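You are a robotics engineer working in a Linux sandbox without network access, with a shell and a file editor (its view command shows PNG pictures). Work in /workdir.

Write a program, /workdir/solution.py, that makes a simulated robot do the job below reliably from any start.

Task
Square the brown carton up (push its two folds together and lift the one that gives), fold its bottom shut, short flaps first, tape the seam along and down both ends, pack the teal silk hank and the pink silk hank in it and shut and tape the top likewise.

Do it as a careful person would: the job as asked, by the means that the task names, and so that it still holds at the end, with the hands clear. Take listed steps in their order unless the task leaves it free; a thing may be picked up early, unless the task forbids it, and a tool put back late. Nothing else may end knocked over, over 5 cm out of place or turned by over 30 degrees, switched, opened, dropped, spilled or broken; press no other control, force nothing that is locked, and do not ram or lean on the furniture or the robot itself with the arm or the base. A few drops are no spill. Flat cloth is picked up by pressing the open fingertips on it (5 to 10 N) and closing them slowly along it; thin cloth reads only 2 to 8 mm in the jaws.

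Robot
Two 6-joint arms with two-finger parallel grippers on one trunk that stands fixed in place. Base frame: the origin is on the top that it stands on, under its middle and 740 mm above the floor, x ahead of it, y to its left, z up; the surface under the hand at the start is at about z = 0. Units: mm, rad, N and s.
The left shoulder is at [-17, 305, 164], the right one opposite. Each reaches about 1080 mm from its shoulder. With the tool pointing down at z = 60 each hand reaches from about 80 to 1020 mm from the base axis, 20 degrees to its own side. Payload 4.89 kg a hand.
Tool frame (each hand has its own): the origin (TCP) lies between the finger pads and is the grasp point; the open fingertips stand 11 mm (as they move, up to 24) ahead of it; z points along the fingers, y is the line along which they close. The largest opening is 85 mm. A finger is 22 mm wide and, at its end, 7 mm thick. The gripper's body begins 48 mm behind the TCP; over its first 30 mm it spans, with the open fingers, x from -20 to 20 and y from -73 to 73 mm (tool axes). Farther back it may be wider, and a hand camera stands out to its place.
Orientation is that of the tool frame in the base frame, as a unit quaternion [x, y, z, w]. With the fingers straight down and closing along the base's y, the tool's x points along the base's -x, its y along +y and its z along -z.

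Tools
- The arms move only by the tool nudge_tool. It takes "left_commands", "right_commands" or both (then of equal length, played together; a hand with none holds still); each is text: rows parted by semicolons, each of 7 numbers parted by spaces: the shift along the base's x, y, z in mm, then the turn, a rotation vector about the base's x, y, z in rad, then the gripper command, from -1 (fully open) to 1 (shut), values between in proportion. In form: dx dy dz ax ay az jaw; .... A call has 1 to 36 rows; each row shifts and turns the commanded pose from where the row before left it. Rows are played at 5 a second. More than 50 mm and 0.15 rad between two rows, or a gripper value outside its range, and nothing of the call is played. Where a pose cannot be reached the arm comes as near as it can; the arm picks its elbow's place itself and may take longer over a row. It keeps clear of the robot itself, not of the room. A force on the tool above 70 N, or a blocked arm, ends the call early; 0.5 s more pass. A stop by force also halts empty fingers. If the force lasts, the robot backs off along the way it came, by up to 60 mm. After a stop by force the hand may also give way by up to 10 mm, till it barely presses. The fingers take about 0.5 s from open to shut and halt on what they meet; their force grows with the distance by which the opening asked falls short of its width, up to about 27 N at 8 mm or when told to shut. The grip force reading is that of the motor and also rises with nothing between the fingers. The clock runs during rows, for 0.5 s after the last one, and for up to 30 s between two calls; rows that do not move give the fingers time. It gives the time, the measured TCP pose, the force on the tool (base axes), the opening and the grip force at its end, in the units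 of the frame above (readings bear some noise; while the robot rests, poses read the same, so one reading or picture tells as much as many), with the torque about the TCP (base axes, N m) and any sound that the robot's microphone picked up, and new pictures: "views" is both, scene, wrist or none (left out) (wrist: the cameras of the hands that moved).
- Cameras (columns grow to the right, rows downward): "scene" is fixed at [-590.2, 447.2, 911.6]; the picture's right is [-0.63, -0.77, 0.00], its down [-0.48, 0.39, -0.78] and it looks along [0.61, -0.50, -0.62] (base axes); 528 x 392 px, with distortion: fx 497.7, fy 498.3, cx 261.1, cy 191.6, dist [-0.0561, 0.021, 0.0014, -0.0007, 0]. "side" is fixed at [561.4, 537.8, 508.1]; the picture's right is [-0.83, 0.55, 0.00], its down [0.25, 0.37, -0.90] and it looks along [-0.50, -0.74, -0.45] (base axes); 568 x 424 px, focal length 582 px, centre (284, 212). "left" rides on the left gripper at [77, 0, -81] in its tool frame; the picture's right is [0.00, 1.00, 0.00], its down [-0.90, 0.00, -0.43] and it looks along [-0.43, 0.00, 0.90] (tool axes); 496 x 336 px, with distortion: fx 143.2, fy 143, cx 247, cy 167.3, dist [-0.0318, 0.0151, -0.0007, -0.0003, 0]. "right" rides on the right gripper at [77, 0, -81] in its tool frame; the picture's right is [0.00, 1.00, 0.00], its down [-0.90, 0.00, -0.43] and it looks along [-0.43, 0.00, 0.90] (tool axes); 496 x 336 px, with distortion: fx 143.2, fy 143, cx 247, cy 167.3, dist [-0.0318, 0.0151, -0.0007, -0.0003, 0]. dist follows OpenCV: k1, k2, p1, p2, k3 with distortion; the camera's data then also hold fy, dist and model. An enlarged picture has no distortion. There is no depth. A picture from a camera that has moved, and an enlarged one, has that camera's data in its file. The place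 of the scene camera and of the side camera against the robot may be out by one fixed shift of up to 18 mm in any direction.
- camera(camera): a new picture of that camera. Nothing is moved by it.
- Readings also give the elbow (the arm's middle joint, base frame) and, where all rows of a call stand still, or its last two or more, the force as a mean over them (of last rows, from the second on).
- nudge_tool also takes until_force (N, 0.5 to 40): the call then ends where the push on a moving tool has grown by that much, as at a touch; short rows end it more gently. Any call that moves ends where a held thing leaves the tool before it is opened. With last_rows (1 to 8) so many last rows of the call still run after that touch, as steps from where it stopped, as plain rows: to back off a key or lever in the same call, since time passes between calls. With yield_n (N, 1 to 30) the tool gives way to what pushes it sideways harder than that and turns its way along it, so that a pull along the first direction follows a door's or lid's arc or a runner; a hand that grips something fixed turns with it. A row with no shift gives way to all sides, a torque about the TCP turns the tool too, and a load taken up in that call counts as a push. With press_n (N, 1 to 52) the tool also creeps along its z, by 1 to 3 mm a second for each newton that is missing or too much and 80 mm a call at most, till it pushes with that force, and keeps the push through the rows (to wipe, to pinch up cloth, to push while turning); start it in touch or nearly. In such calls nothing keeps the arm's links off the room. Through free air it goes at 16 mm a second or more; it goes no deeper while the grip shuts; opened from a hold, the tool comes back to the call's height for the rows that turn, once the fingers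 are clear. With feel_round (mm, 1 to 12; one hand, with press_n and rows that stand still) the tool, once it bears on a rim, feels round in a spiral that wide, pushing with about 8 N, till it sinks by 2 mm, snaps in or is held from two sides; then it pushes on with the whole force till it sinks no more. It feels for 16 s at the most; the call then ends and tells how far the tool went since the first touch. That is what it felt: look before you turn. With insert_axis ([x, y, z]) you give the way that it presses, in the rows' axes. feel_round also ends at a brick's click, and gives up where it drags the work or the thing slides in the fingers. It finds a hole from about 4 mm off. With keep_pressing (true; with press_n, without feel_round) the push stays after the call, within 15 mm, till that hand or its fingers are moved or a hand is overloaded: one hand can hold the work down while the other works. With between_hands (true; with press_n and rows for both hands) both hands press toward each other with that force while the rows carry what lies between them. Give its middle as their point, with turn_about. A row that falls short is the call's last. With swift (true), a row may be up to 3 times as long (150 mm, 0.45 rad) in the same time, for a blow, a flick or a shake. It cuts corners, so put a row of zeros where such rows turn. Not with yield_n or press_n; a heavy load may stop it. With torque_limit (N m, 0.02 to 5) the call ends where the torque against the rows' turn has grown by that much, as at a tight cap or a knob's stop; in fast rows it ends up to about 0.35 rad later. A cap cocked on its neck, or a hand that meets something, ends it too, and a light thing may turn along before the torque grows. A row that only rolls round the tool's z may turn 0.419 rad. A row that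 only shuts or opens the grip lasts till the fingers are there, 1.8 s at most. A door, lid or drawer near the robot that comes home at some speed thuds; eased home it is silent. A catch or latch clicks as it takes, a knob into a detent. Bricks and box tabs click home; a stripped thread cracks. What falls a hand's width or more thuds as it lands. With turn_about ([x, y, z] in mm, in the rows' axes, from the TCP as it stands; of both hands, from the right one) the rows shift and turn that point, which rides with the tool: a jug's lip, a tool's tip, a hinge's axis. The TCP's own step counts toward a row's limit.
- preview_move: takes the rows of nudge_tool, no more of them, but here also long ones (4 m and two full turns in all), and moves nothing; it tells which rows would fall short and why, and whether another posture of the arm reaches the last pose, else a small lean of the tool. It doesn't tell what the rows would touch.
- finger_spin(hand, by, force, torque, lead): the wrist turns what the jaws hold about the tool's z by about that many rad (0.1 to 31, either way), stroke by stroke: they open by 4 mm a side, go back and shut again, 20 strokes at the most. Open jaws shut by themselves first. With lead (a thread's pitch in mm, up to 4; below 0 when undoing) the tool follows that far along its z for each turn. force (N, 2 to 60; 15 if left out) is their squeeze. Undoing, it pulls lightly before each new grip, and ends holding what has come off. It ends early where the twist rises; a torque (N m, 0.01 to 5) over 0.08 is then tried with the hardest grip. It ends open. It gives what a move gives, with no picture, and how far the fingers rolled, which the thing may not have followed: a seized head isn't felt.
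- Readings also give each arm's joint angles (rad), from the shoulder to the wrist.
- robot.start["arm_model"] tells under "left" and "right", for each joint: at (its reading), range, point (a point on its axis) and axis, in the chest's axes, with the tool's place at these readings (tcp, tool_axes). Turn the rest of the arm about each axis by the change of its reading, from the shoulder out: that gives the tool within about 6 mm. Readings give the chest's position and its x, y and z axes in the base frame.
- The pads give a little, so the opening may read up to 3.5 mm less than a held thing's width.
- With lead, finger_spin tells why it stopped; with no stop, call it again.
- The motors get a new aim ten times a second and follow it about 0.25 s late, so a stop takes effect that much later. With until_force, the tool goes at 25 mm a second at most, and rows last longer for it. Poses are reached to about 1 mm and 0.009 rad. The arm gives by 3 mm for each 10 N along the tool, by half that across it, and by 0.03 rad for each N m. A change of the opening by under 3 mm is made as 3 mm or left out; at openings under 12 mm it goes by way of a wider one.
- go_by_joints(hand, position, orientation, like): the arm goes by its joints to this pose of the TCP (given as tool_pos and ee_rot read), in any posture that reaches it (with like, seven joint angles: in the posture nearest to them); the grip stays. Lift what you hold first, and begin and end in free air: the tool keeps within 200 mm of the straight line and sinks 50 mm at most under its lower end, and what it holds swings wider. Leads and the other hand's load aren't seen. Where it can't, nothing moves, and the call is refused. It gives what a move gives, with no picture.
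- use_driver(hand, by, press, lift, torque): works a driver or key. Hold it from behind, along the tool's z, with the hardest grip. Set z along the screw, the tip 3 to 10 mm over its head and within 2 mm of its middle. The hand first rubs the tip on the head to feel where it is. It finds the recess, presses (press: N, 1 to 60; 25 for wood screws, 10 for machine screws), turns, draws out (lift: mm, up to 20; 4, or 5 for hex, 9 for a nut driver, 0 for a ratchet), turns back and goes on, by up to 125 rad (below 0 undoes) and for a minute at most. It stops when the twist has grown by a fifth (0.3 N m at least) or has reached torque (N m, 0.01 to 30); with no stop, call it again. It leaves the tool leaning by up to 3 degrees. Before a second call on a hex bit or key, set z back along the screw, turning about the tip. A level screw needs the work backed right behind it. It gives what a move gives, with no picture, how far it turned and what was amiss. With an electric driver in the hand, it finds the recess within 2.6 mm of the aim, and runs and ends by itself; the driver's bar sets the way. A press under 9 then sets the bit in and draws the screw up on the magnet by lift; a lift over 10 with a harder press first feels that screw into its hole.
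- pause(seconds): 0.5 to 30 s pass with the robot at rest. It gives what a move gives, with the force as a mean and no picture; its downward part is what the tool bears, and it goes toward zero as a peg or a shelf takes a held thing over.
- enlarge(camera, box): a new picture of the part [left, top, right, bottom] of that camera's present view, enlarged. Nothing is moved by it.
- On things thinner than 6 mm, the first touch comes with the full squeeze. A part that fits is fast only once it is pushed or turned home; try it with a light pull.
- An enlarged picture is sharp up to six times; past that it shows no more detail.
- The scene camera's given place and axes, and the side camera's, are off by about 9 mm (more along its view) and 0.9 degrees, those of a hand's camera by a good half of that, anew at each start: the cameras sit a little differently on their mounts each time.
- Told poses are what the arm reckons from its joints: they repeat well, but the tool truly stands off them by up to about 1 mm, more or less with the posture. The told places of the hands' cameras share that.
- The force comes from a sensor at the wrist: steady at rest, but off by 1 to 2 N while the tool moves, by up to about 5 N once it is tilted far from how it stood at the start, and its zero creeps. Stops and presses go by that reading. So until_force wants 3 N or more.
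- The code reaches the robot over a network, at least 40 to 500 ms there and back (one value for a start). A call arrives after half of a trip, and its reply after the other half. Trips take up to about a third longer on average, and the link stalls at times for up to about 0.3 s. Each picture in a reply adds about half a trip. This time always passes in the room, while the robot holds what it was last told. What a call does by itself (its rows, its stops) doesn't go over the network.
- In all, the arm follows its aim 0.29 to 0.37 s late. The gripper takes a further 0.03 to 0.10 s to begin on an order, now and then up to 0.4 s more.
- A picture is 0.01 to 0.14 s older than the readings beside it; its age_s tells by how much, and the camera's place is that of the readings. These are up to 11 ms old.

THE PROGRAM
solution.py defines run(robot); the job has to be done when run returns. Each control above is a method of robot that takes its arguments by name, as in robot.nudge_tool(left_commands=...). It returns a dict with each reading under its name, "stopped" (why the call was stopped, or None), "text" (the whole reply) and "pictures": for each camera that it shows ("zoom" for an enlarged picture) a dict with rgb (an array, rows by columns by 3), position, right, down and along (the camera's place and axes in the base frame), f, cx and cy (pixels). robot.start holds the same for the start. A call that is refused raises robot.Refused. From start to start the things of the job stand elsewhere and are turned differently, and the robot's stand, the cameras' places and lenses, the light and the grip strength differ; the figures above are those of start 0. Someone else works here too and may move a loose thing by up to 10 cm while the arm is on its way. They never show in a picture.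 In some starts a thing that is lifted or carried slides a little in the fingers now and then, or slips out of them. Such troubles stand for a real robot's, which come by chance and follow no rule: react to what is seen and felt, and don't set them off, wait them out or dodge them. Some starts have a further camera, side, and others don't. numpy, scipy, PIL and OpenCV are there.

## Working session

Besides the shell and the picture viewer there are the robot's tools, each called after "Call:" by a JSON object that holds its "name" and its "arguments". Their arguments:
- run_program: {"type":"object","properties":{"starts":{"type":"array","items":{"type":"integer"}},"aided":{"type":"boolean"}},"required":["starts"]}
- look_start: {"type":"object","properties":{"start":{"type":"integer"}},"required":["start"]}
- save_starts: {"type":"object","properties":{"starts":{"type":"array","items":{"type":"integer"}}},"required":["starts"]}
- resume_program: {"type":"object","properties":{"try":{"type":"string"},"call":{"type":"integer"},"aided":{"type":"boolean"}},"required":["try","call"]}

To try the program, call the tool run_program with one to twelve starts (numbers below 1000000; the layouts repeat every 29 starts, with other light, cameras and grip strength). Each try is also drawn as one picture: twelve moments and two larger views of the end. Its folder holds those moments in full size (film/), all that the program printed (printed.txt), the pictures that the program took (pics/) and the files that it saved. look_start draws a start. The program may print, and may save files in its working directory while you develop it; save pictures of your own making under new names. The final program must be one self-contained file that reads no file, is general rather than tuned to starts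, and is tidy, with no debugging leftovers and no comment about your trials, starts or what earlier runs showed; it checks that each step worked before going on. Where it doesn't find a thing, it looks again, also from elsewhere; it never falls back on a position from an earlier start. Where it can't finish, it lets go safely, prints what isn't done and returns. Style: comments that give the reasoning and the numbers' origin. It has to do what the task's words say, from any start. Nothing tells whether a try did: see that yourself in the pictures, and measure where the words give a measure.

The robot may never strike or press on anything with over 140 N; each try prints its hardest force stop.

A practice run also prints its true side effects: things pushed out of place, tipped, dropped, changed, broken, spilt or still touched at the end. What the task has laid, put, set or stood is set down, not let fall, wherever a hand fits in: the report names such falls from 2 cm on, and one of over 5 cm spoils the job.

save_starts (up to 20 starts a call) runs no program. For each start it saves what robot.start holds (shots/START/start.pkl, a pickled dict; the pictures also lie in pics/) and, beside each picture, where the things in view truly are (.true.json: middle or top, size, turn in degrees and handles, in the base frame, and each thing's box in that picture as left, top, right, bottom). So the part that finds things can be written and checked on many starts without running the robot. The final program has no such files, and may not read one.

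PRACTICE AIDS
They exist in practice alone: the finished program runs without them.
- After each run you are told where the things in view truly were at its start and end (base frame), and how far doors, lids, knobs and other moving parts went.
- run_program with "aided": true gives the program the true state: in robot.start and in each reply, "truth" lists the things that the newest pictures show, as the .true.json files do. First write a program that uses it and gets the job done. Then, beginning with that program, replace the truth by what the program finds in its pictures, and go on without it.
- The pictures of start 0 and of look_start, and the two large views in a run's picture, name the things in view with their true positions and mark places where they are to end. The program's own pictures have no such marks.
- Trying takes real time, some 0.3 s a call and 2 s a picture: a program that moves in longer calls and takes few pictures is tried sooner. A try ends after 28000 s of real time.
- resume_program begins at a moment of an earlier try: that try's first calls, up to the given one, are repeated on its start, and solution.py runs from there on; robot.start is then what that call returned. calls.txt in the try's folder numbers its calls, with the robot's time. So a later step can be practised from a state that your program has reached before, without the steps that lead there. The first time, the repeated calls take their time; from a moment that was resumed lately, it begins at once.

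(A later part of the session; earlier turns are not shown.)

Call:
{"name": "run_program", "arguments": {"starts": [1021,1022,1023,1024,1025,1026,1027,1028,1029,1030,1031,1032], "aided": true}}

```text
start 1021: the program ran to its end; ended at 797 s after 369 calls; force stops 0; side effects: none; picture: runs/084_start1021/film.png
truly, at the start (base frame, mm): teal silk hank middle [250.0, 120.0, 27.0], turned -85.0 degrees; brown carton inside top [156.0, -224.0, 79.0], turned -58.0 degrees; pink silk hank middle [165.0, 112.0, 27.0], turned -85.0 degrees; carton leaflet middle [497.0, -226.0, 133.0], turned -76.0 degrees; brown carton front top flap middle [260.0, -158.0, 2.0], turned to 0.0 degrees (shut 90.0, open 0.0); brown carton left top flap middle [238.0, -130.0, 8.0], turned to 0.0 degrees (shut 90.0, open 0.0); brown carton back top flap middle [340.0, -285.0, 11.0], turned to 0.0 degrees (shut 90.0, open 0.0); red tape gun middle [223.0, -589.0, 29.0], turned -1.0 degrees; brown carton right top flap middle [356.0, -317.0, 4.0], turned to -0.0 degrees (shut 90.0, open 0.0); order board middle [207.0, 116.0, 3.0], turned -175.0 degrees; brown carton left wall middle [171.0, -173.0, 8.0], turned to 2.0 degrees (shut 90.0, open 0.0); brown carton back wall middle [269.0, -329.0, 11.0], turned to 178.0 degrees (shut 90.0, open 0.0)
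truly, at the end (base frame, mm): brown carton middle [202.0, -197.0, 47.0], turned 179.0 degrees; teal silk hank middle [234.0, -120.0, 28.0], turned -90.0 degrees; brown carton inside top [203.0, -121.0, 8.0], turned 179.0 degrees; pink silk hank middle [173.0, -117.0, 27.0], turned -90.0 degrees; carton leaflet middle [503.0, -232.0, 133.0], turned -77.0 degrees; blue towel middle [291.0, 369.0, 21.0], its own corners [[232.0, 279.0, 9.0], [267.0, 335.0, 1.0], [324.0, 449.0, 1.0], [223.0, 344.0, 1.0]], 18% lying open; order board middle [207.0, 116.0, 3.0], turned -175.0 degrees; brown carton left top flap middle [276.0, -122.0, 89.0], turned to 90.0 degrees (shut 90.0, open 0.0)
truly, parts that move: brown carton front top flap turns from 90 (shut) to 0 (open) degrees: 0 at the start, -65.7 to 90.3 on the way, 90.3 at the end; brown carton left top flap turns from 90 (shut) to 0 (open) degrees: 0 at the start, 0 to 162.7 on the way, 90 at the end; brown carton back top flap turns from 90 (shut) to 0 (open) degrees: 0 at the start, -70 to 90.3 on the way, 90.3 at the end; brown carton right top flap turns from 90 (shut) to 0 (open) degrees: -0 at the start, -0 to 157.8 on the way, 90 at the end; brown carton left wall turns from 90 (shut) to 0 (open) degrees: 2 at the start, 2 to 134.8 on the way, 89.4 at the end; brown carton back wall turns from 90 (shut) to 0 (open) degrees: 178 at the start, 45.2 to 178 on the way, 90.6 at the end; brown carton right wall turns from 90 (shut) to 0 (open) degrees: 2 at the start, 2 to 134.8 on the way, 89.4 at the end; brown carton right bottom flap turns from 90 (shut) to 0 (open) degrees: -0 at the start, -0 to 160.6 on the way, 89.8 at the end

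start 1022: the program ran to its end; ended at 830 s after 383 calls; force stops 0; side effects: none; picture: runs/084_start1022/film.png
truly, at the start (base frame, mm): brown carton middle [147.0, -193.0, 2.0], turned -121.0 degrees; teal silk hank middle [204.0, 212.0, 27.0], turned -11.0 degrees; brown carton inside top [113.0, -173.0, 79.0], turned -121.0 degrees; pink silk hank middle [188.0, 128.0, 27.0], turned -11.0 degrees; carton leaflet middle [459.0, -283.0, 133.0], turned -87.0 degrees; brown carton left top flap middle [234.0, -205.0, 8.0], turned to 0.0 degrees (shut 90.0, open 0.0); brown carton front top flap middle [219.0, -237.0, 2.0], turned to 0.0 degrees (shut 90.0, open 0.0)
truly, at the end (base frame, mm): brown carton middle [201.0, -198.0, 47.0], turned 179.0 degrees; teal silk hank middle [232.0, -117.0, 27.0], turned 90.0 degrees; brown carton inside top [202.0, -121.0, 8.0], turned 179.0 degrees; pink silk hank middle [171.0, -118.0, 28.0], turned -90.0 degrees; carton leaflet middle [464.0, -284.0, 133.0], turned -87.0 degrees; blue towel middle [291.0, 369.0, 21.0], its own corners [[232.0, 279.0, 9.0], [267.0, 335.0, 1.0], [324.0, 449.0, 1.0], [224.0, 343.0, 1.0]], 18% lying open; order board middle [196.0, 170.0, 3.0], turned -101.0 degrees; brown carton left top flap middle [275.0, -122.0, 89.0], turned to 90.0 degrees (shut 90.0, open 0.0)
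truly, parts that move: brown carton left top flap turns from 90 (shut) to 0 (open) degrees: 0 at the start, 0 to 158.9 on the way, 90 at the end; brown carton front top flap turns from 90 (shut) to 0 (open) degrees: 0 at the start, -69 to 90.3 on the way, 90.3 at the end; brown carton back top flap turns from 90 (shut) to 0 (open) degrees: 0 at the start, -63.4 to 90.3 on the way, 90.3 at the end; brown carton back wall turns from 90 (shut) to 0 (open) degrees: 178 at the start, 45 to 178 on the way, 90.7 at the end; brown carton left wall turns from 90 (shut) to 0 (open) degrees: 2 at the start, 2 to 135 on the way, 89.2 at the end; brown carton left bottom flap turns from 90 (shut) to 0 (open) degrees: 0 at the start, 0 to 163.3 on the way, 89.7 at the end; brown carton front bottom flap turns from 90 (shut) to 0 (open) degrees: 0 at the start, 0 to 90.3 on the way, 90 at the end; brown carton back bottom flap turns from 90 (shut) to 0 (open) degrees: 0 at the start, 0 to 90.3 on the way, 90 at the end

start 1023: the program ran to its end; ended at 842 s after 400 calls; force stops 0; side effects: none; picture: runs/084_start1023/film.png
truly, at the start (base frame, mm): brown carton middle [208.0, -75.0, 2.0], turned -95.0 degrees; teal silk hank middle [187.0, 208.0, 27.0], turned 5.0 degrees; brown carton inside top [168.0, -72.0, 79.0], turned -95.0 degrees; pink silk hank middle [195.0, 123.0, 27.0], turned 5.0 degrees; carton leaflet middle [504.0, -201.0, 133.0], turned -94.0 degrees; brown carton front top flap middle [291.0, -82.0, 2.0], turned to 0.0 degrees (shut 90.0, open 0.0); brown carton left top flap middle [290.0, -47.0, 8.0], turned to 0.0 degrees (shut 90.0, open 0.0); brown carton back top flap middle [278.0, -232.0, 11.0], turned to 0.0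 degrees (shut 90.0, open 0.0); blue towel middle [290.0, 366.0, 26.0], its own corners [[234.0, 280.0, 9.0], [267.0, 335.0, 1.0], [325.0, 450.0, 1.0], [230.0, 330.0, 14.0]], 16% lying open; brown carton right top flap middle [271.0, -266.0, 4.0], turned to -0.0 degrees (shut 90.0, open 0.0)
truly, at the end (base frame, mm): brown carton middle [231.0, -178.0, 47.0], turned 179.0 degrees; teal silk hank middle [262.0, -100.0, 27.0], turned 90.0 degrees; brown carton inside top [233.0, -102.0, 8.0], turned 179.0 degrees; pink silk hank middle [202.0, -98.0, 28.0], turned 90.0 degrees; carton leaflet middle [505.0, -205.0, 133.0], turned -94.0 degrees; blue towel middle [291.0, 369.0, 21.0], its own corners [[232.0, 279.0, 9.0], [267.0, 335.0, 1.0], [324.0, 450.0, 1.0], [223.0, 343.0, 1.0]], 18% lying open; order board middle [191.0, 166.0, 3.0], turned -85.0 degrees; brown carton left top flap middle [305.0, -103.0, 89.0], turned to 90.0 degrees (shut 90.0, open 0.0)
truly, parts that move: brown carton front top flap turns from 90 (shut) to 0 (open) degrees: 0 at the start, -69.1 to 90.3 on the way, 90.3 at the end; brown carton left top flap turns from 90 (shut) to 0 (open) degrees: 0 at the start, 0 to 161.1 on the way, 90 at the end; brown carton back top flap turns from 90 (shut) to 0 (open) degrees: 0 at the start, -63.1 to 90.3 on the way, 90.3 at the end; brown carton right top flap turns from 90 (shut) to 0 (open) degrees: -0 at the start, -0 to 157.7 on the way, 90 at the end; brown carton right wall turns from 90 (shut) to 0 (open) degrees: 2 at the start, 2 to 134.9 on the way, 89 at the end; brown carton back wall turns from 90 (shut) to 0 (open) degrees: 178 at the start, 45.1 to 178 on the way, 91 at the end; brown carton back bottom flap turns from 90 (shut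) to 0 (open) degrees: 0 at the start, 0 to 90.3 on the way, 90 at the end; brown carton left wall turns from 90 (shut) to 0 (open) degrees: 2 at the start, 2 to 134.9 on the way, 89 at the end

start 1024: the program ran to its end; ended at 643 s after 289 calls; force stops 0; side effects: none; picture: runs/084_start1024/film.png
truly, at the start (base frame, mm): brown carton middle [120.0, -212.0, 2.0], turned -107.0 degrees; teal silk hank middle [118.0, 52.0, 27.0], turned 88.0 degrees; brown carton inside top [82.0, -200.0, 79.0], turned -107.0 degrees; pink silk hank middle [204.0, 50.0, 27.0], turned 88.0 degrees; carton leaflet middle [468.0, -205.0, 133.0], turned -85.0 degrees; red tape gun middle [254.0, -590.0, 29.0], turned 18.0 degrees; brown carton left top flap middle [206.0, -202.0, 8.0], turned to 0.0 degrees (shut 90.0, open 0.0); brown carton front top flap middle [200.0, -237.0, 2.0], turned to 0.0 degrees (shut 90.0, open 0.0); order board middle [161.0, 51.0, 3.0], turned -2.0 degrees; brown carton left wall middle [130.0, -178.0, 8.0], turned to 2.0 degrees (shut 90.0, open 0.0)
truly, at the end (base frame, mm): brown carton middle [455.0, -63.0, 122.0], turned 2.0 degrees; teal silk hank middle [118.0, 52.0, 27.0], turned 88.0 degrees; brown carton inside top [452.0, 14.0, 161.0], turned 2.0 degrees; pink silk hank middle [204.0, 50.0, 27.0], turned 88.0 degrees; brown carton back bottom flap middle [454.0, 60.0, 190.0], turned to 53.1 degrees (shut 90.0, open 0.0); brown carton back wall middle [452.0, 91.0, 122.0], turned to 91.2 degrees (shut 90.0, open 0.0); brown carton left bottom flap middle [380.0, 11.0, 165.0], turned to 88.0 degrees (shut 90.0, open 0.0); blue towel middle [290.0, 366.0, 26.0], its own corners [[234.0, 280.0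, 9.0], [267.0, 335.0, 1.0], [325.0, 450.0, 1.0], [230.0, 330.0, 14.0]], 16% lying open; brown carton left wall middle [342.0, 10.0, 122.0], turned to 88.8 degrees (shut 90.0, open 0.0); brown carton right bottom flap middle [527.0, 17.0, 164.0], turned to 88.7 degrees (shut 90.0, open 0.0); brown carton front bottom flap middle [454.0, -33.0, 190.0], turned to 53.0 degrees (shut 90.0, open 0.0); carton leaflet middle [638.0, 322.0, 133.0], turned -86.0 degrees; brown carton back top flap middle [452.0, 90.0, 38.0], turned to 0.4 degrees (shut 90.0, open 0.0); brown carton right wall middle [565.0, 18.0, 122.0], turned to 88.8 degrees (shut 90.0, open 0.0); brown carton left top flap middle [342.0, 10.0, 42.0], turned to 0.3 degrees (shut 90.0, open 0.0)
truly, parts that move: brown carton left top flap turns from 90 (shut) to 0 (open) degrees: 0 at the start, 0 to 0.3 on the way, 0.3 at the end; brown carton front top flap turns from 90 (shut) to 0 (open) degrees: 0 at the start, -0.1 to 0.6 on the way, 0.6 at the end; brown carton left wall turns from 90 (shut) to 0 (open) degrees: 2 at the start, 2 to 134.9 on the way, 88.8 at the end; brown carton back top flap turns from 90 (shut) to 0 (open) degrees: 0 at the start, -0.2 to 0.6 on the way, 0.4 at the end; brown carton back wall turns from 90 (shut) to 0 (open) degrees: 178 at the start, 45.1 to 178 on the way, 91.2 at the end; brown carton left bottom flap turns from 90 (shut) to 0 (open) degrees: 0 at the start, 0 to 156.7 on the way, 88 at the end; brown carton front bottom flap turns from 90 (shut) to 0 (open) degrees: 0 at the start, 0 to 90.3 on the way, 53 at the end; brown carton back bottom flap turns from 90 (shut) to 0 (open) degrees: 0 at the start, 0 to 90.3 on the way, 53.1 at the end

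start 1025: the program ran to its end; ended at 812 s after 380 calls; force stops 0; side effects: none; picture: runs/084_start1025/film.png
truly, at the start (base frame, mm): teal silk hank middle [200.0, 147.0, 27.0], turned -96.0 degrees; brown carton inside top [80.0, -156.0, 79.0], turned -109.0 degrees; pink silk hank middle [115.0, 156.0, 27.0], turned -96.0 degrees; carton leaflet middle [493.0, -213.0, 133.0], turned -84.0 degrees
truly, at the end (base frame, mm): brown carton middle [202.0, -180.0, 47.0], turned 180.0 degrees; teal silk hank middle [232.0, -98.0, 28.0], turned 91.0 degrees; brown carton inside top [202.0, -103.0, 8.0], turned 180.0 degrees; pink silk hank middle [173.0, -99.0, 27.0], turned 90.0 degrees; carton leaflet middle [496.0, -212.0, 133.0], turned -85.0 degrees; blue towel middle [291.0, 369.0, 21.0], its own corners [[232.0, 279.0, 9.0], [267.0, 335.0, 1.0], [324.0, 449.0, 1.0], [223.0, 344.0, 1.0]], 18% lying open
truly, parts that move: brown carton back top flap turns from 90 (shut) to 0 (open) degrees: 0 at the start, -68.2 to 90.3 on the way, 90.3 at the end; brown carton front top flap turns from 90 (shut) to 0 (open) degrees: 0 at the start, -62.7 to 90.3 on the way, 90.3 at the end; brown carton left top flap turns from 90 (shut) to 0 (open) degrees: 0 at the start, 0 to 159 on the way, 90 at the end; brown carton back wall turns from 90 (shut) to 0 (open) degrees: 178 at the start, 45 to 178 on the way, 90.7 at the end; brown carton left wall turns from 90 (shut) to 0 (open) degrees: 2 at the start, 2 to 135 on the way, 89.3 at the end; brown carton left bottom flap turns from 90 (shut) to 0 (open) degrees: 0 at the start, 0 to 153.4 on the way, 89.7 at the end; brown carton front bottom flap turns from 90 (shut) to 0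 (open) degrees: 0 at the start, 0 to 90.3 on the way, 90 at the end; brown carton back bottom flap turns from 90 (shut) to 0 (open) degrees: 0 at the start, 0 to 90.3 on the way, 90 at the end

start 1026: the program ran to its end; ended at 928 s after 413 calls; force stops 0; side effects: none; picture: runs/084_start1026/film.png
truly, at the start (base frame, mm): brown carton middle [182.0, -116.0, 2.0], turned -78.0 degrees; teal silk hank middle [189.0, 113.0, 27.0], turned 152.0 degrees; brown carton inside top [143.0, -124.0, 79.0], turned -78.0 degrees; pink silk hank middle [228.0, 190.0, 27.0], turned 152.0 degrees; carton leaflet middle [481.0, -208.0, 133.0], turned -87.0 degrees; brown carton back top flap middle [296.0, -244.0, 11.0], turned to 0.0 degrees (shut 90.0, open 0.0); blue towel middle [290.0, 366.0, 26.0], its own corners [[234.0, 280.0, 9.0], [267.0, 335.0, 1.0], [325.0, 450.0, 1.0], [230.0, 330.0, 14.0]], 16% lying open; brown carton back wall middle [214.0, -262.0, 11.0], turned to 178.0 degrees (shut 90.0, open 0.0); brown carton front top flap middle [264.0, -98.0, 2.0], turned to 0.0 degrees (shut 90.0, open 0.0); brown carton left top flap middle [253.0, -64.0, 8.0], turned to 0.0 degrees (shut 90.0, open 0.0)
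truly, at the end (base frame, mm): brown carton middle [203.0, -189.0, 47.0], turned -180.0 degrees; teal silk hank middle [230.0, -110.0, 27.0], turned 91.0 degrees; brown carton inside top [203.0, -112.0, 8.0], turned -180.0 degrees; pink silk hank middle [173.0, -111.0, 27.0], turned -89.0 degrees; carton leaflet middle [485.0, -211.0, 133.0], turned -88.0 degrees; blue towel middle [291.0, 369.0, 22.0], its own corners [[232.0, 279.0, 9.0], [267.0, 335.0, 1.0], [324.0, 449.0, 1.0], [225.0, 341.0, 1.0]], 18% lying open; order board middle [209.0, 151.0, 3.0], turned 62.0 degrees
truly, parts that move: brown carton back top flap turns from 90 (shut) to 0 (open) degrees: 0 at the start, -70.6 to 90.3 on the way, 90.3 at the end; brown carton back wall turns from 90 (shut) to 0 (open) degrees: 178 at the start, 45.1 to 178 on the way, 90.8 at the end; brown carton front top flap turns from 90 (shut) to 0 (open) degrees: 0 at the start, -65.6 to 90.3 on the way, 90.2 at the end; brown carton left top flap turns from 90 (shut) to 0 (open) degrees: 0 at the start, 0 to 154.6 on the way, 90 at the end; brown carton right bottom flap turns from 90 (shut) to 0 (open) degrees: -0 at the start, -0 to 159.4 on the way, 89.7 at the end; brown carton back bottom flap turns from 90 (shut) to 0 (open) degrees: 0 at the start, 0 to 90.3 on the way, 90 at the end; brown carton left wall turns from 90 (shut) to 0 (open) degrees: 2 at the start, 2 to 134.9 on the way, 89.2 at the end; brown carton front bottom flap turns from 90 (shut) to 0 (open) degrees: 0 at the start, 0 to 90.3 on the way, 90 at the end

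start 1027: the program ran to its end; ended at 757 s after 366 calls; force stops 0; side effects: none; picture: runs/084_start1027/film.png
truly, at the start (base frame, mm): brown carton middle [125.0, -205.0, 2.0], turned -110.0 degrees; teal silk hank middle [181.0, 130.0, 27.0], turned 92.0 degrees; brown carton inside top [88.0, -192.0, 79.0], turned -110.0 degrees; pink silk hank middle [267.0, 133.0, 27.0], turned 92.0 degrees; carton leaflet middle [482.0, -243.0, 133.0], turned -80.0 degrees; left window sash middle [853.0, -781.0, 600.0], turned to 0.0 degrees (shut 0.0, open 80.0)
truly, at the end (base frame, mm): brown carton middle [202.0, -197.0, 47.0], turned 179.0 degrees; teal silk hank middle [234.0, -119.0, 28.0], turned -90.0 degrees; brown carton inside top [203.0, -120.0, 8.0], turned 179.0 degrees; pink silk hank middle [174.0, -118.0, 27.0], turned 90.0 degrees; carton leaflet middle [483.0, -241.0, 133.0], turned -81.0 degrees; blue towel middle [291.0, 369.0, 21.0], its own corners [[232.0, 279.0, 9.0], [267.0, 335.0, 1.0], [325.0, 449.0, 1.0], [223.0, 343.0, 1.0]], 18% lying open; order board middle [224.0, 132.0, 3.0], turned 2.0 degrees; brown carton left top flap middle [276.0, -121.0, 89.0], turned to 90.0 degrees (shut 90.0, open 0.0)
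truly, parts that move: left window sash turns from 0 (shut) to 80 (open) degrees: 0 at the start, 0 to 0 on the way, 0 at the end; brown carton back top flap turns from 90 (shut) to 0 (open) degrees: 0 at the start, -68.5 to 90.3 on the way, 90.3 at the end; brown carton front top flap turns from 90 (shut) to 0 (open) degrees: 0 at the start, -69.4 to 90.3 on the way, 90.3 at the end; brown carton left top flap turns from 90 (shut) to 0 (open) degrees: 0 at the start, 0 to 159.6 on the way, 90 at the end; brown carton back wall turns from 90 (shut) to 0 (open) degrees: 178 at the start, 45.1 to 178 on the way, 90.3 at the end; brown carton left wall turns from 90 (shut) to 0 (open) degrees: 2 at the start, 2 to 134.9 on the way, 89.7 at the end; brown carton left bottom flap turns from 90 (shut) to 0 (open) degrees: 0 at the start, 0 to 159.4 on the way, 89.7 at the end; brown carton front bottom flap turns from 90 (shut) to 0 (open) degrees: 0 at the start, 0 to 90.3 on the way, 90 at the end

start 1028: the program ran to its end; ended at 873 s after 379 calls; force stops 0; side effects: none; picture: runs/084_start1028/film.png
truly, at the start (base frame, mm): brown carton middle [170.0, -207.0, 2.0], turned -67.0 degrees; teal silk hank middle [195.0, 33.0, 27.0], turned -178.0 degrees; brown carton inside top [134.0, -222.0, 79.0], turned -67.0 degrees; pink silk hank middle [192.0, 119.0, 27.0], turned -178.0 degrees; carton leaflet middle [501.0, -257.0, 133.0], turned -85.0 degrees; red tape gun middle [192.0, -554.0, 29.0], turned -1.0 degrees; brown carton left top flap middle [230.0, -143.0, 8.0], turned to 0.0 degrees (shut 90.0, open 0.0); brown carton front top flap middle [247.0, -173.0, 2.0], turned to 0.0 degrees (shut 90.0, open 0.0); brown carton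 back top flap middle [307.0, -311.0, 11.0], turned to 0.0 degrees (shut 90.0, open 0.0); brown carton back wall middle [230.0, -344.0, 11.0], turned to 178.0 degrees (shut 90.0, open 0.0); brown carton right bottom flap middle [170.0, -408.0, 4.0], turned to -0.0 degrees (shut 90.0, open 0.0); brown carton left wall middle [156.0, -174.0, 8.0], turned to 2.0 degrees (shut 90.0, open 0.0); order board middle [193.0, 76.0, 3.0], turned 92.0 degrees; brown carton back bottom flap middle [153.0, -377.0, 11.0], turned to 0.0 degrees (shut 90.0, open 0.0)
truly, at the end (base frame, mm): brown carton middle [220.0, -209.0, 47.0], turned 180.0 degrees; teal silk hank middle [251.0, -130.0, 28.0], turned -89.0 degrees; brown carton inside top [220.0, -132.0, 8.0], turned 180.0 degrees; pink silk hank middle [191.0, -132.0, 27.0], turned -89.0 degrees; carton leaflet middle [505.0, -260.0, 133.0], turned -86.0 degrees; blue towel middle [291.0, 369.0, 21.0], its own corners [[232.0, 279.0, 9.0], [267.0, 335.0, 1.0], [324.0, 449.0, 1.0], [223.0, 344.0, 1.0]], 18% lying open; brown carton left top flap middle [293.0, -132.0, 89.0], turned to 90.0 degrees (shut 90.0, open 0.0); brown carton left wall middle [331.0, -132.0, 47.0], turned to 89.3 degrees (shut 90.0, open 0.0)
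truly, parts that move: brown carton left top flap turns from 90 (shut) to 0 (open) degrees: 0 at the start, 0 to 161.4 on the way, 90 at the end; brown carton front top flap turns from 90 (shut) to 0 (open) degrees: 0 at the start, -63.9 to 90.3 on the way, 90.3 at the end; brown carton back top flap turns from 90 (shut) to 0 (open) degrees: 0 at the start, -68.9 to 90.3 on the way, 90.3 at the end; brown carton back wall turns from 90 (shut) to 0 (open) degrees: 178 at the start, 45.1 to 178 on the way, 90.7 at the end; brown carton right bottom flap turns from 90 (shut) to 0 (open) degrees: -0 at the start, -0 to 165.1 on the way, 89.8 at the end; brown carton left wall turns from 90 (shut) to 0 (open) degrees: 2 at the start, 2 to 134.9 on the way, 89.3 at the end; brown carton back bottom flap turns from 90 (shut) to 0 (open) degrees: 0 at the start, 0 to 90.4 on the way, 90 at the end; brown carton left bottom flap turns from 90 (shut) to 0 (open) degrees: 0 at the start, 0 to 153.2 on the way, 89.7 at the end

start 1029: the program ran to its end; ended at 915 s after 384 calls; force stops 0; side effects: none; picture: runs/084_start1029/film.png
truly, at the start (base frame, mm): brown carton middle [115.0, -170.0, 2.0], turned -90.0 degrees; teal silk hank middle [124.0, 77.0, 27.0], turned 94.0 degrees; brown carton inside top [75.0, -170.0, 79.0], turned -90.0 degrees; pink silk hank middle [210.0, 83.0, 27.0], turned 94.0 degrees; carton leaflet middle [480.0, -200.0, 133.0], turned -90.0 degrees; red tape gun middle [151.0, -570.0, 29.0], turned 0.0 degrees; brown carton right top flap middle [195.0, -355.0, 4.0], turned to -0.0 degrees (shut 90.0, open 0.0); brown carton back top flap middle [199.0, -320.0, 11.0], turned to 0.0 degrees (shut 90.0, open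 0.0)
truly, at the end (base frame, mm): brown carton middle [243.0, -218.0, 47.0], turned 180.0 degrees; teal silk hank middle [273.0, -137.0, 27.0], turned 91.0 degrees; brown carton inside top [243.0, -141.0, 8.0], turned 180.0 degrees; pink silk hank middle [212.0, -136.0, 27.0], turned 91.0 degrees; carton leaflet middle [484.0, -202.0, 133.0], turned -91.0 degrees; blue towel middle [291.0, 369.0, 21.0], its own corners [[232.0, 279.0, 9.0], [267.0, 335.0, 1.0], [324.0, 449.0, 1.0], [223.0, 343.0, 1.0]], 18% lying open; brown carton left top flap middle [316.0, -142.0, 89.0], turned to 90.0 degrees (shut 90.0, open 0.0); brown carton front top flap middle [243.0, -179.0, 93.0], turned to 90.3 degrees (shut 90.0, open 0.0); brown carton left wall middle [354.0, -141.0, 47.0], turned to 89.0 degrees (shut 90.0, open 0.0)
truly, parts that move: brown carton right top flap turns from 90 (shut) to 0 (open) degrees: -0 at the start, -0 to 161.7 on the way, 90 at the end; brown carton back top flap turns from 90 (shut) to 0 (open) degrees: 0 at the start, -64.3 to 90.3 on the way, 90.3 at the end; brown carton back wall turns from 90 (shut) to 0 (open) degrees: 178 at the start, 45 to 178 on the way, 91 at the end; brown carton front top flap turns from 90 (shut) to 0 (open) degrees: 0 at the start, -69.9 to 90.3 on the way, 90.3 at the end; brown carton left top flap turns from 90 (shut) to 0 (open) degrees: 0 at the start, 0 to 157.3 on the way, 90 at the end; brown carton back bottom flap turns from 90 (shut) to 0 (open) degrees: 0 at the start, 0 to 90.3 on the way, 90 at the end; brown carton left wall turns from 90 (shut) to 0 (open) degrees: 2 at the start, 2 to 135 on the way, 89 at the end; brown carton left bottom flap turns from 90 (shut) to 0 (open) degrees: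 0 at the start, 0 to 161.8 on the way, 89.7 at the end

start 1030: the program ran to its end; ended at 853 s after 380 calls; force stops 0; side effects: none; picture: runs/084_start1030/film.png
truly, at the start (base frame, mm): brown carton middle [157.0, -165.0, 2.0], turned -90.0 degrees; teal silk hank middle [259.0, 170.0, 27.0], turned -43.0 degrees; brown carton inside top [117.0, -165.0, 79.0], turned -90.0 degrees; pink silk hank middle [200.0, 107.0, 27.0], turned -43.0 degrees; carton leaflet middle [503.0, -250.0, 133.0], turned -84.0 degrees; brown carton back top flap middle [240.0, -315.0, 11.0], turned to 0.0 degrees (shut 90.0, open 0.0); order board middle [230.0, 138.0, 3.0], turned -133.0 degrees
truly, at the end (base frame, mm): brown carton middle [203.0, -196.0, 47.0], turned 180.0 degrees; teal silk hank middle [231.0, -119.0, 27.0], turned 90.0 degrees; brown carton inside top [204.0, -119.0, 8.0], turned 180.0 degrees; pink silk hank middle [172.0, -118.0, 28.0], turned 91.0 degrees; carton leaflet middle [508.0, -253.0, 133.0], turned -85.0 degrees; blue towel middle [291.0, 369.0, 21.0], its own corners [[232.0, 279.0, 9.0], [267.0, 335.0, 1.0], [323.0, 449.0, 1.0], [223.0, 343.0, 1.0]], 18% lying open; order board middle [230.0, 138.0, 3.0], turned -133.0 degrees; brown carton left top flap middle [276.0, -120.0, 89.0], turned to 90.0 degrees (shut 90.0, open 0.0)
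truly, parts that move: brown carton back top flap turns from 90 (shut) to 0 (open) degrees: 0 at the start, -64.6 to 90.3 on the way, 90.3 at the end; brown carton back wall turns from 90 (shut) to 0 (open) degrees: 178 at the start, 45.1 to 178 on the way, 91.3 at the end; brown carton front top flap turns from 90 (shut) to 0 (open) degrees: 0 at the start, -70.1 to 90.3 on the way, 90.3 at the end; brown carton left top flap turns from 90 (shut) to 0 (open) degrees: 0 at the start, 0 to 157.7 on the way, 90 at the end; brown carton left wall turns from 90 (shut) to 0 (open) degrees: 2 at the start, 2 to 134.9 on the way, 88.7 at the end; brown carton left bottom flap turns from 90 (shut) to 0 (open) degrees: 0 at the start, 0 to 160.6 on the way, 89.7 at the end; brown carton front bottom flap turns from 90 (shut) to 0 (open) degrees: 0 at the start, 0 to 90.3 on the way, 90 at the end; brown carton back bottom flap turns from 90 (shut) to 0 (open) degrees: 0 at the start, 0 to 90.3 on the way, 90 at the end

start 1031: the program ran to its end; ended at 1044 s after 463 calls; force stops 2, the hardest at 71 N; side effects: none; picture: runs/084_start1031/film.png
truly, at the start (base frame, mm): brown carton middle [133.0, -177.0, 2.0], turned -93.0 degrees; teal silk hank middle [248.0, 129.0, 27.0], turned -75.0 degrees; brown carton inside top [94.0, -175.0, 79.0], turned -93.0 degrees; pink silk hank middle [165.0, 106.0, 27.0], turned -75.0 degrees; carton leaflet middle [454.0, -209.0, 133.0], turned -96.0 degrees; red tape gun middle [219.0, -596.0, 29.0], turned 11.0 degrees
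truly, at the end (base frame, mm): brown carton middle [461.0, -62.0, 47.0], turned 180.0 degrees; teal silk hank middle [500.0, 14.0, 28.0], turned -90.0 degrees; brown carton inside top [461.0, 15.0, 8.0], turned 180.0 degrees; pink silk hank middle [430.0, 16.0, 28.0], turned -90.0 degrees; brown carton back top flap middle [460.0, 92.0, 131.0], turned to 0.1 degrees (shut 90.0, open 0.0); blue towel middle [291.0, 369.0, 22.0], its own corners [[232.0, 279.0, 9.0], [267.0, 335.0, 1.0], [323.0, 449.0, 1.0], [225.0, 340.0, 1.0]], 18% lying open; carton leaflet middle [625.0, 324.0, 133.0], turned -91.0 degrees; brown carton back wall middle [460.0, 92.0, 48.0], turned to 90.8 degrees (shut 90.0, open 0.0); brown carton front top flap middle [461.0, -65.0, 131.0], turned to -5.0 degrees (shut 90.0, open 0.0); brown carton right top flap middle [386.0, 16.0, 80.0], turned to 104.1 degrees (shut 90.0, open 0.0); brown carton left top flap middle [536.0, 14.0, 101.0], turned to 72.6 degrees (shut 90.0, open 0.0); brown carton right wall middle [349.0, 16.0, 48.0], turned to 89.2 degrees (shut 90.0, open 0.0); order board middle [206.0, 118.0, 3.0], turned -165.0 degrees
truly, parts that move: brown carton back top flap turns from 90 (shut) to 0 (open) degrees: 0 at the start, -66.4 to 11.6 on the way, 0.1 at the end; brown carton right top flap turns from 90 (shut) to 0 (open) degrees: -0 at the start, -0 to 172 on the way, 104.1 at the end; brown carton back wall turns from 90 (shut) to 0 (open) degrees: 178 at the start, 45.1 to 178 on the way, 90.8 at the end; brown carton front top flap turns from 90 (shut) to 0 (open) degrees: 0 at the start, -70.5 to 6.8 on the way, -5 at the end; brown carton left top flap turns from 90 (shut) to 0 (open) degrees: 0 at the start,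 0 to 121.1 on the way, 72.6 at the end; brown carton back bottom flap turns from 90 (shut) to 0 (open) degrees: 0 at the start, 0 to 90.3 on the way, 89.9 at the end; brown carton left wall turns from 90 (shut) to 0 (open) degrees: 2 at the start, 2 to 134.9 on the way, 89.2 at the end; brown carton front bottom flap turns from 90 (shut) to 0 (open) degrees: 0 at the start, 0 to 90.3 on the way, 89.9 at the end

start 1032: the program ran to its end; ended at 840 s after 380 calls; force stops 0; side effects: none; picture: runs/084_start1032/film.png
truly, at the start (base frame, mm): brown carton middle [116.0, -170.0, 2.0], turned -111.0 degrees; teal silk hank middle [244.0, 153.0, 27.0], turned -73.0 degrees; brown carton inside top [79.0, -156.0, 79.0], turned -111.0 degrees; pink silk hank middle [162.0, 128.0, 27.0], turned -73.0 degrees; carton leaflet middle [490.0, -206.0, 133.0], turned -86.0 degrees; red tape gun middle [228.0, -606.0, 29.0], turned 2.0 degrees
truly, at the end (base frame, mm): brown carton middle [224.0, -196.0, 47.0], turned -179.0 degrees; teal silk hank middle [252.0, -119.0, 27.0], turned -89.0 degrees; brown carton inside top [223.0, -120.0, 8.0], turned -179.0 degrees; pink silk hank middle [192.0, -119.0, 28.0], turned 91.0 degrees; carton leaflet middle [495.0, -209.0, 133.0], turned -87.0 degrees; blue towel middle [291.0, 369.0, 22.0], its own corners [[232.0, 279.0, 9.0], [267.0, 335.0, 1.0], [324.0, 449.0, 1.0], [226.0, 340.0, 1.0]], 18% lying open; order board middle [203.0, 140.0, 3.0], turned -163.0 degrees; brown carton left top flap middle [296.0, -119.0, 89.0], turned to 90.0 degrees (shut 90.0, open 0.0)
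truly, parts that move: brown carton back top flap turns from 90 (shut) to 0 (open) degrees: 0 at the start, -63.8 to 90.3 on the way, 90.3 at the end; brown carton front top flap turns from 90 (shut) to 0 (open) degrees: 0 at the start, -68.9 to 90.3 on the way, 90.3 at the end; brown carton left top flap turns from 90 (shut) to 0 (open) degrees: 0 at the start, 0 to 156.5 on the way, 90 at the end; brown carton back wall turns from 90 (shut) to 0 (open) degrees: 178 at the start, 45.1 to 178 on the way, 90.5 at the end; brown carton left wall turns from 90 (shut) to 0 (open) degrees: 2 at the start, 2 to 134.9 on the way, 89.5 at the end; brown carton left bottom flap turns from 90 (shut) to 0 (open) degrees: 0 at the start, 0 to 162.1 on the way, 89.7 at the end; brown carton front bottom flap turns from 90 (shut) to 0 (open) degrees: 0 at the start, 0 to 90.3 on the way, 90 at the end; brown carton back bottom flap turns from 90 (shut) to 0 (open) degrees: 0 at the start, 0 to 90.3 on the way, 90 at the end
```

```bash
cd /workdir/src; W=200 ./show
```

```text
== runs/084_start1021
0#1 1#19
  look#23  LEAFLET [499, -231, -77] err[1.5, -4.8, -0.6] s0.83/0.82 d0.3  2#37 3#112 4#133
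  grip#162 [-199.9   33.     0.2   44.3]
  grip#166 [-200.1   32.4    0.5   44.1] 5#179 6#214 7#259 8#283
  grip#299 [-199.6   32.8    1.1   46.1]
  grip#303 [-199.6   32.6    1.3   45.5] 9#316 10#334 11#351
END 369 797s 
== runs/084_start1022
0#1 1#19 2#37 3#111 4#132
  grip#161 [-200.8   31.4    1.9   43.7]
  grip#165 [-201.    31.6    2.2   43.5] 5#178 6#226 7#273 8#297
  grip#312 [-201.    31.9    1.9   43.2]
  grip#316 [-200.1   31.5    1.4   43.2] 9#329 10#347 11#365
END 383 830s 
== runs/084_start1023
0#1 1#19 2#37 3#113 4#133 5#179 6#226
  near#256 NONE pink hank [196, 124, -175, 28, -1, 3] err[-9.3, -82.2, 3.4] s0.00/0.00 d774.6 
  TROUBLE#256 Trouble('the pink hank has moved') [('pack', 1735), ('lay_hank', 1756)] 7#290 8#314 9#346 10#364 11#382
END 400 842s 
== runs/084_start1024
0#1 1#19 2#37 3#112 4#133
  TROUBLE#161 Dropped('the right hand lost what it held') [('seal', 1633), ('tape', 1679)]
  look#174  FALLEN_GUN [639, -39, -91, 51, -20, -91] err[-1.2, -5.5, -0.1, -2.9, 0.2, -1.4] s0.84/0.74 d1.3 
   style 386.31404654874734 (1, 0, 0, -20, 1) (-250, 0, -30)
  TROUBLE#186 Trouble('the fingers met something on their way to the gun') [('seal', 1626), ('pick_gun_up', 1806)]
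  look#199  FALLEN_GUN [638, -35, -95, 50, -20, -97] err[-2.9, -1.0, 0.3, -3.7, -0.5, -6.9] s0.70/0.62 d1.2 
   style 385.7687305208889 (1, 0, 0, -20, 1) (-250, 0, -30)
  TROUBLE#211 Trouble('the fingers met something on their way to the gun') [('seal', 1626), ('pick_gun_up', 1806)]
  look#224  FALLEN_GUN [642, -34, -95, 55, -21, -85] err[0.8, -0.6, -0.6, 1.2, -1.5, 4.6] s0.76/0.65 d1.2 
   style 385.65655699570596 (1, 0, 0, -20, 1) (-250, 0, -30)
  TROUBLE#236 Trouble('the fingers met something on their way to the gun') [('seal', 1626), ('pick_gun_up', 1806)]
   style 386.03727375312945 (1, 0, 0, -20, 1) (-250, 0, -30)
  TROUBLE#261 Trouble('the fingers met something on their way to the gun') [('seal', 1626), ('pick_gun_up', 1806)]
  look#274  FALLEN_GUN [643, -34, -95, 49, -20, -86] err[2.0, -0.6, -0.3, -4.9, -0.4, 4.3] s0.75/0.66 d1.2 
   style 385.8642731579861 (1, 0, 0, -20, 1) (-250, 0, -30)
  TROUBLE#286 Trouble('the fingers met something on their way to the gun') [('seal', 1626), ('pick_gun_up', 1806)]
Could not tape the bottom: the fingers met something on their way to the gun. Not done: tape the bottom, turn the carton over, pack the hanks, fold the top shut, tape the top
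Not done: put the gun back.
Not done: put the leaflet back, as the unfinished carton is in its way.
END 289 643s bbf=53 Fbf=53 lbf=88
== runs/084_start1025
0#1 1#19 2#37 3#112 4#132
  grip#161 [-199.6   32.    -0.7   44.9]
  grip#165 [-200.    31.4    0.    44.4] 5#178 6#225 7#270 8#294
  grip#309 [-199.6   32.2   -0.4   44.9]
  grip#313 [-199.3   31.2   -0.2   44.6] 9#326 10#344 11#362
END 380 812s 
== runs/084_start1026
0#1 1#19 2#37 3#113 4#133
  grip#162 [-200.4   32.2    0.3   44.9]
  grip#166 [-200.8   31.9    0.5   44.5] 5#179 6#213 7#271 8#295
  grip#310 [-200.6   32.3   -0.7   44.6]
  grip#314 [-200.6   31.1   -0.2   44.2]
  grip#342 [-200.7   32.4    0.4   45.4]
  grip#346 [-201.1   31.8    0.6   45.3] 9#359 10#377 11#395
END 413 928s 
== runs/084_start1027
0#1 1#19 2#37 3#112 4#132 5#178 6#212 7#257 8#281 9#313 10#331 11#348
END 366 757s 
== runs/084_start1028
0#1 1#19 2#37 3#112 4#132
  grip#161 [-199.    32.6    0.3   42.7]
  grip#165 [-199.3   32.3    0.    42.6] 5#178
  look#202  UPRIGHT [462, 9, -1, 91, 4, -2, -1, 2] err[1.0, 4.7, 0.2] s0.99/0.96 d0.4  6#224 7#269 8#293
  grip#308 [-199.2   32.    -0.3   42.9]
  grip#312 [-199.3   32.5   -0.4   42.7] 9#325 10#343 11#361
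END 379 873s 
== runs/084_start1029
0#1 1#19 2#37
  look#100  BOTTOM.open [435, -118, -72, 90, 3, -2, 3, -4] err[1.3, 4.6, 0.3] s0.98/0.97 d0.4 
  look#113  BOTTOM.open [461, 8, 1, 89, 3, -3, 6, 8] err[1.3, 4.0, 0.4] s0.98/0.96 d0.3 lbf=7 rbf=6 3#113
  look#123  BOTTOM.short_in [462, 9, 2, 90, 3, -4, 83, 86] err[0.2, 4.9, 0.7] s0.97/0.92 d0.3 rbf=87 4#134 5#180 6#227 7#274 8#298 9#330 10#348 11#366
END 384 914s 
== runs/084_start1030
0#1 1#19 2#37 3#112 4#133 5#179 6#225 7#270 8#294
  grip#309 [-199.6   31.6    2.7   41.8]
  grip#313 [-199.7   31.1    2.6   41.6] 9#326 10#344 11#362
END 380 853s 
== runs/084_start1031
0#1 1#19 2#37 3#111 4#131
  grip#160 [-199.2   32.7    0.1   44.1]
  grip#164 [-199.    32.1   -0.    44.1] 5#177 6#211 7#257
  TROUBLE#289 Trouble('a short flap is in the way of the long ones') [('fold_flaps', 1535), ('fold_long_flaps', 1563)]
    >>#312 87/fold_flaps:1533/fold_short_flaps:1549 row 3 (right hand): the force on the tool passed its limit at 71 []
  TROUBLE#312 Trouble('the robot stopped: stopped in row 3 (right hand): the force on the tool passed its limit at 71 N (the readings  [('fold_flaps', 1533), ('fold_short_flaps', 1549)]
  TROUBLE#324 Trouble('a short flap is in the way of the long ones') [('fold_flaps', 1535), ('fold_long_flaps', 1563)]
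  TROUBLE#370 Trouble('a short flap is in the way of the long ones') [('fold_flaps', 1535), ('fold_long_flaps', 1563)]
    >>#393 87/fold_flaps:1533/fold_short_flaps:1549 row 3 (right hand): the force on the tool passed its limit at 70 []
  TROUBLE#393 Trouble('the robot stopped: stopped in row 3 (right hand): the force on the tool passed its limit at 70 N (the readings  [('fold_flaps', 1533), ('fold_short_flaps', 1549)]
  TROUBLE#428 Trouble('a short flap is in the way of the long ones') [('fold_flaps', 1535), ('fold_long_flaps', 1563)]
Could not fold the top shut: a short flap is in the way of the long ones. Not done: fold the top shut, tape the top 8#430
Not done: put the leaflet back, as the unfinished carton is in its way.
END 463 1043s Ftf=-5 ltf=73 rtf=104
== runs/084_start1032
0#1 1#19 2#37 3#111 4#131
  grip#160 [-198.9   31.4    1.7   45.2]
  grip#164 [-199.9   31.1    3.2   44.4] 5#177 6#224 7#270 8#294
  grip#309 [-199.5   31.3    2.1   43.8]
  grip#313 [-199.6   30.9    1.6   43.6] 9#326 10#344 11#362
END 380 840s 
13:54:07
```

```bash
cd /workdir/src; ls; wc -l p*.py; cat mk; cat fin; ls -d /workdir/*/084* /workdir/084* 2>/dev/null
```

```text
cast.py
dev.py
dev2.py
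dr
drall
drop.py
dry.py
e.py
ed.py
fg.py
fin
hist.py
hp.py
mk
off.py
offs.py
p1_base.py
p2_cam.py
p3_see.py
p4_cell.py
p5_job.py
pk.py
plan.py
replay.py
show
sv.py
tb.py
tb2.py
vw.py
  381 p1_base.py
  103 p2_cam.py
  486 p3_see.py
  254 p4_cell.py
  691 p5_job.py
   11 pk.py
   18 plan.py
 1944 total
#!/bin/bash
# ./mk [run state]
cd /workdir/src; cat p?_*.py dev.py dev2.py > ../solution.py
[ -n "$1" ] && echo "STATE=$(cat $(ls -d ../runs/$1* | head -1)/state_$2.txt)" >> ../solution.py
cat e.py >> ../solution.py; python3 -m py_compile ../solution.py
#!/bin/bash
cd /workdir/src; cat p?_*.py | grep -v "print('  " > ../solution.py; python3 -m py_compile ../solution.py; wc -l ../solution.py
/workdir/runs/084_start1021
/workdir/runs/084_start1022
/workdir/runs/084_start1023
/workdir/runs/084_start1024
/workdir/runs/084_start1025
/workdir/runs/084_start1026
/workdir/runs/084_start1027
/workdir/runs/084_start1028
/workdir/runs/084_start1029
/workdir/runs/084_start1030
/workdir/runs/084_start1031
/workdir/runs/084_start1032
```

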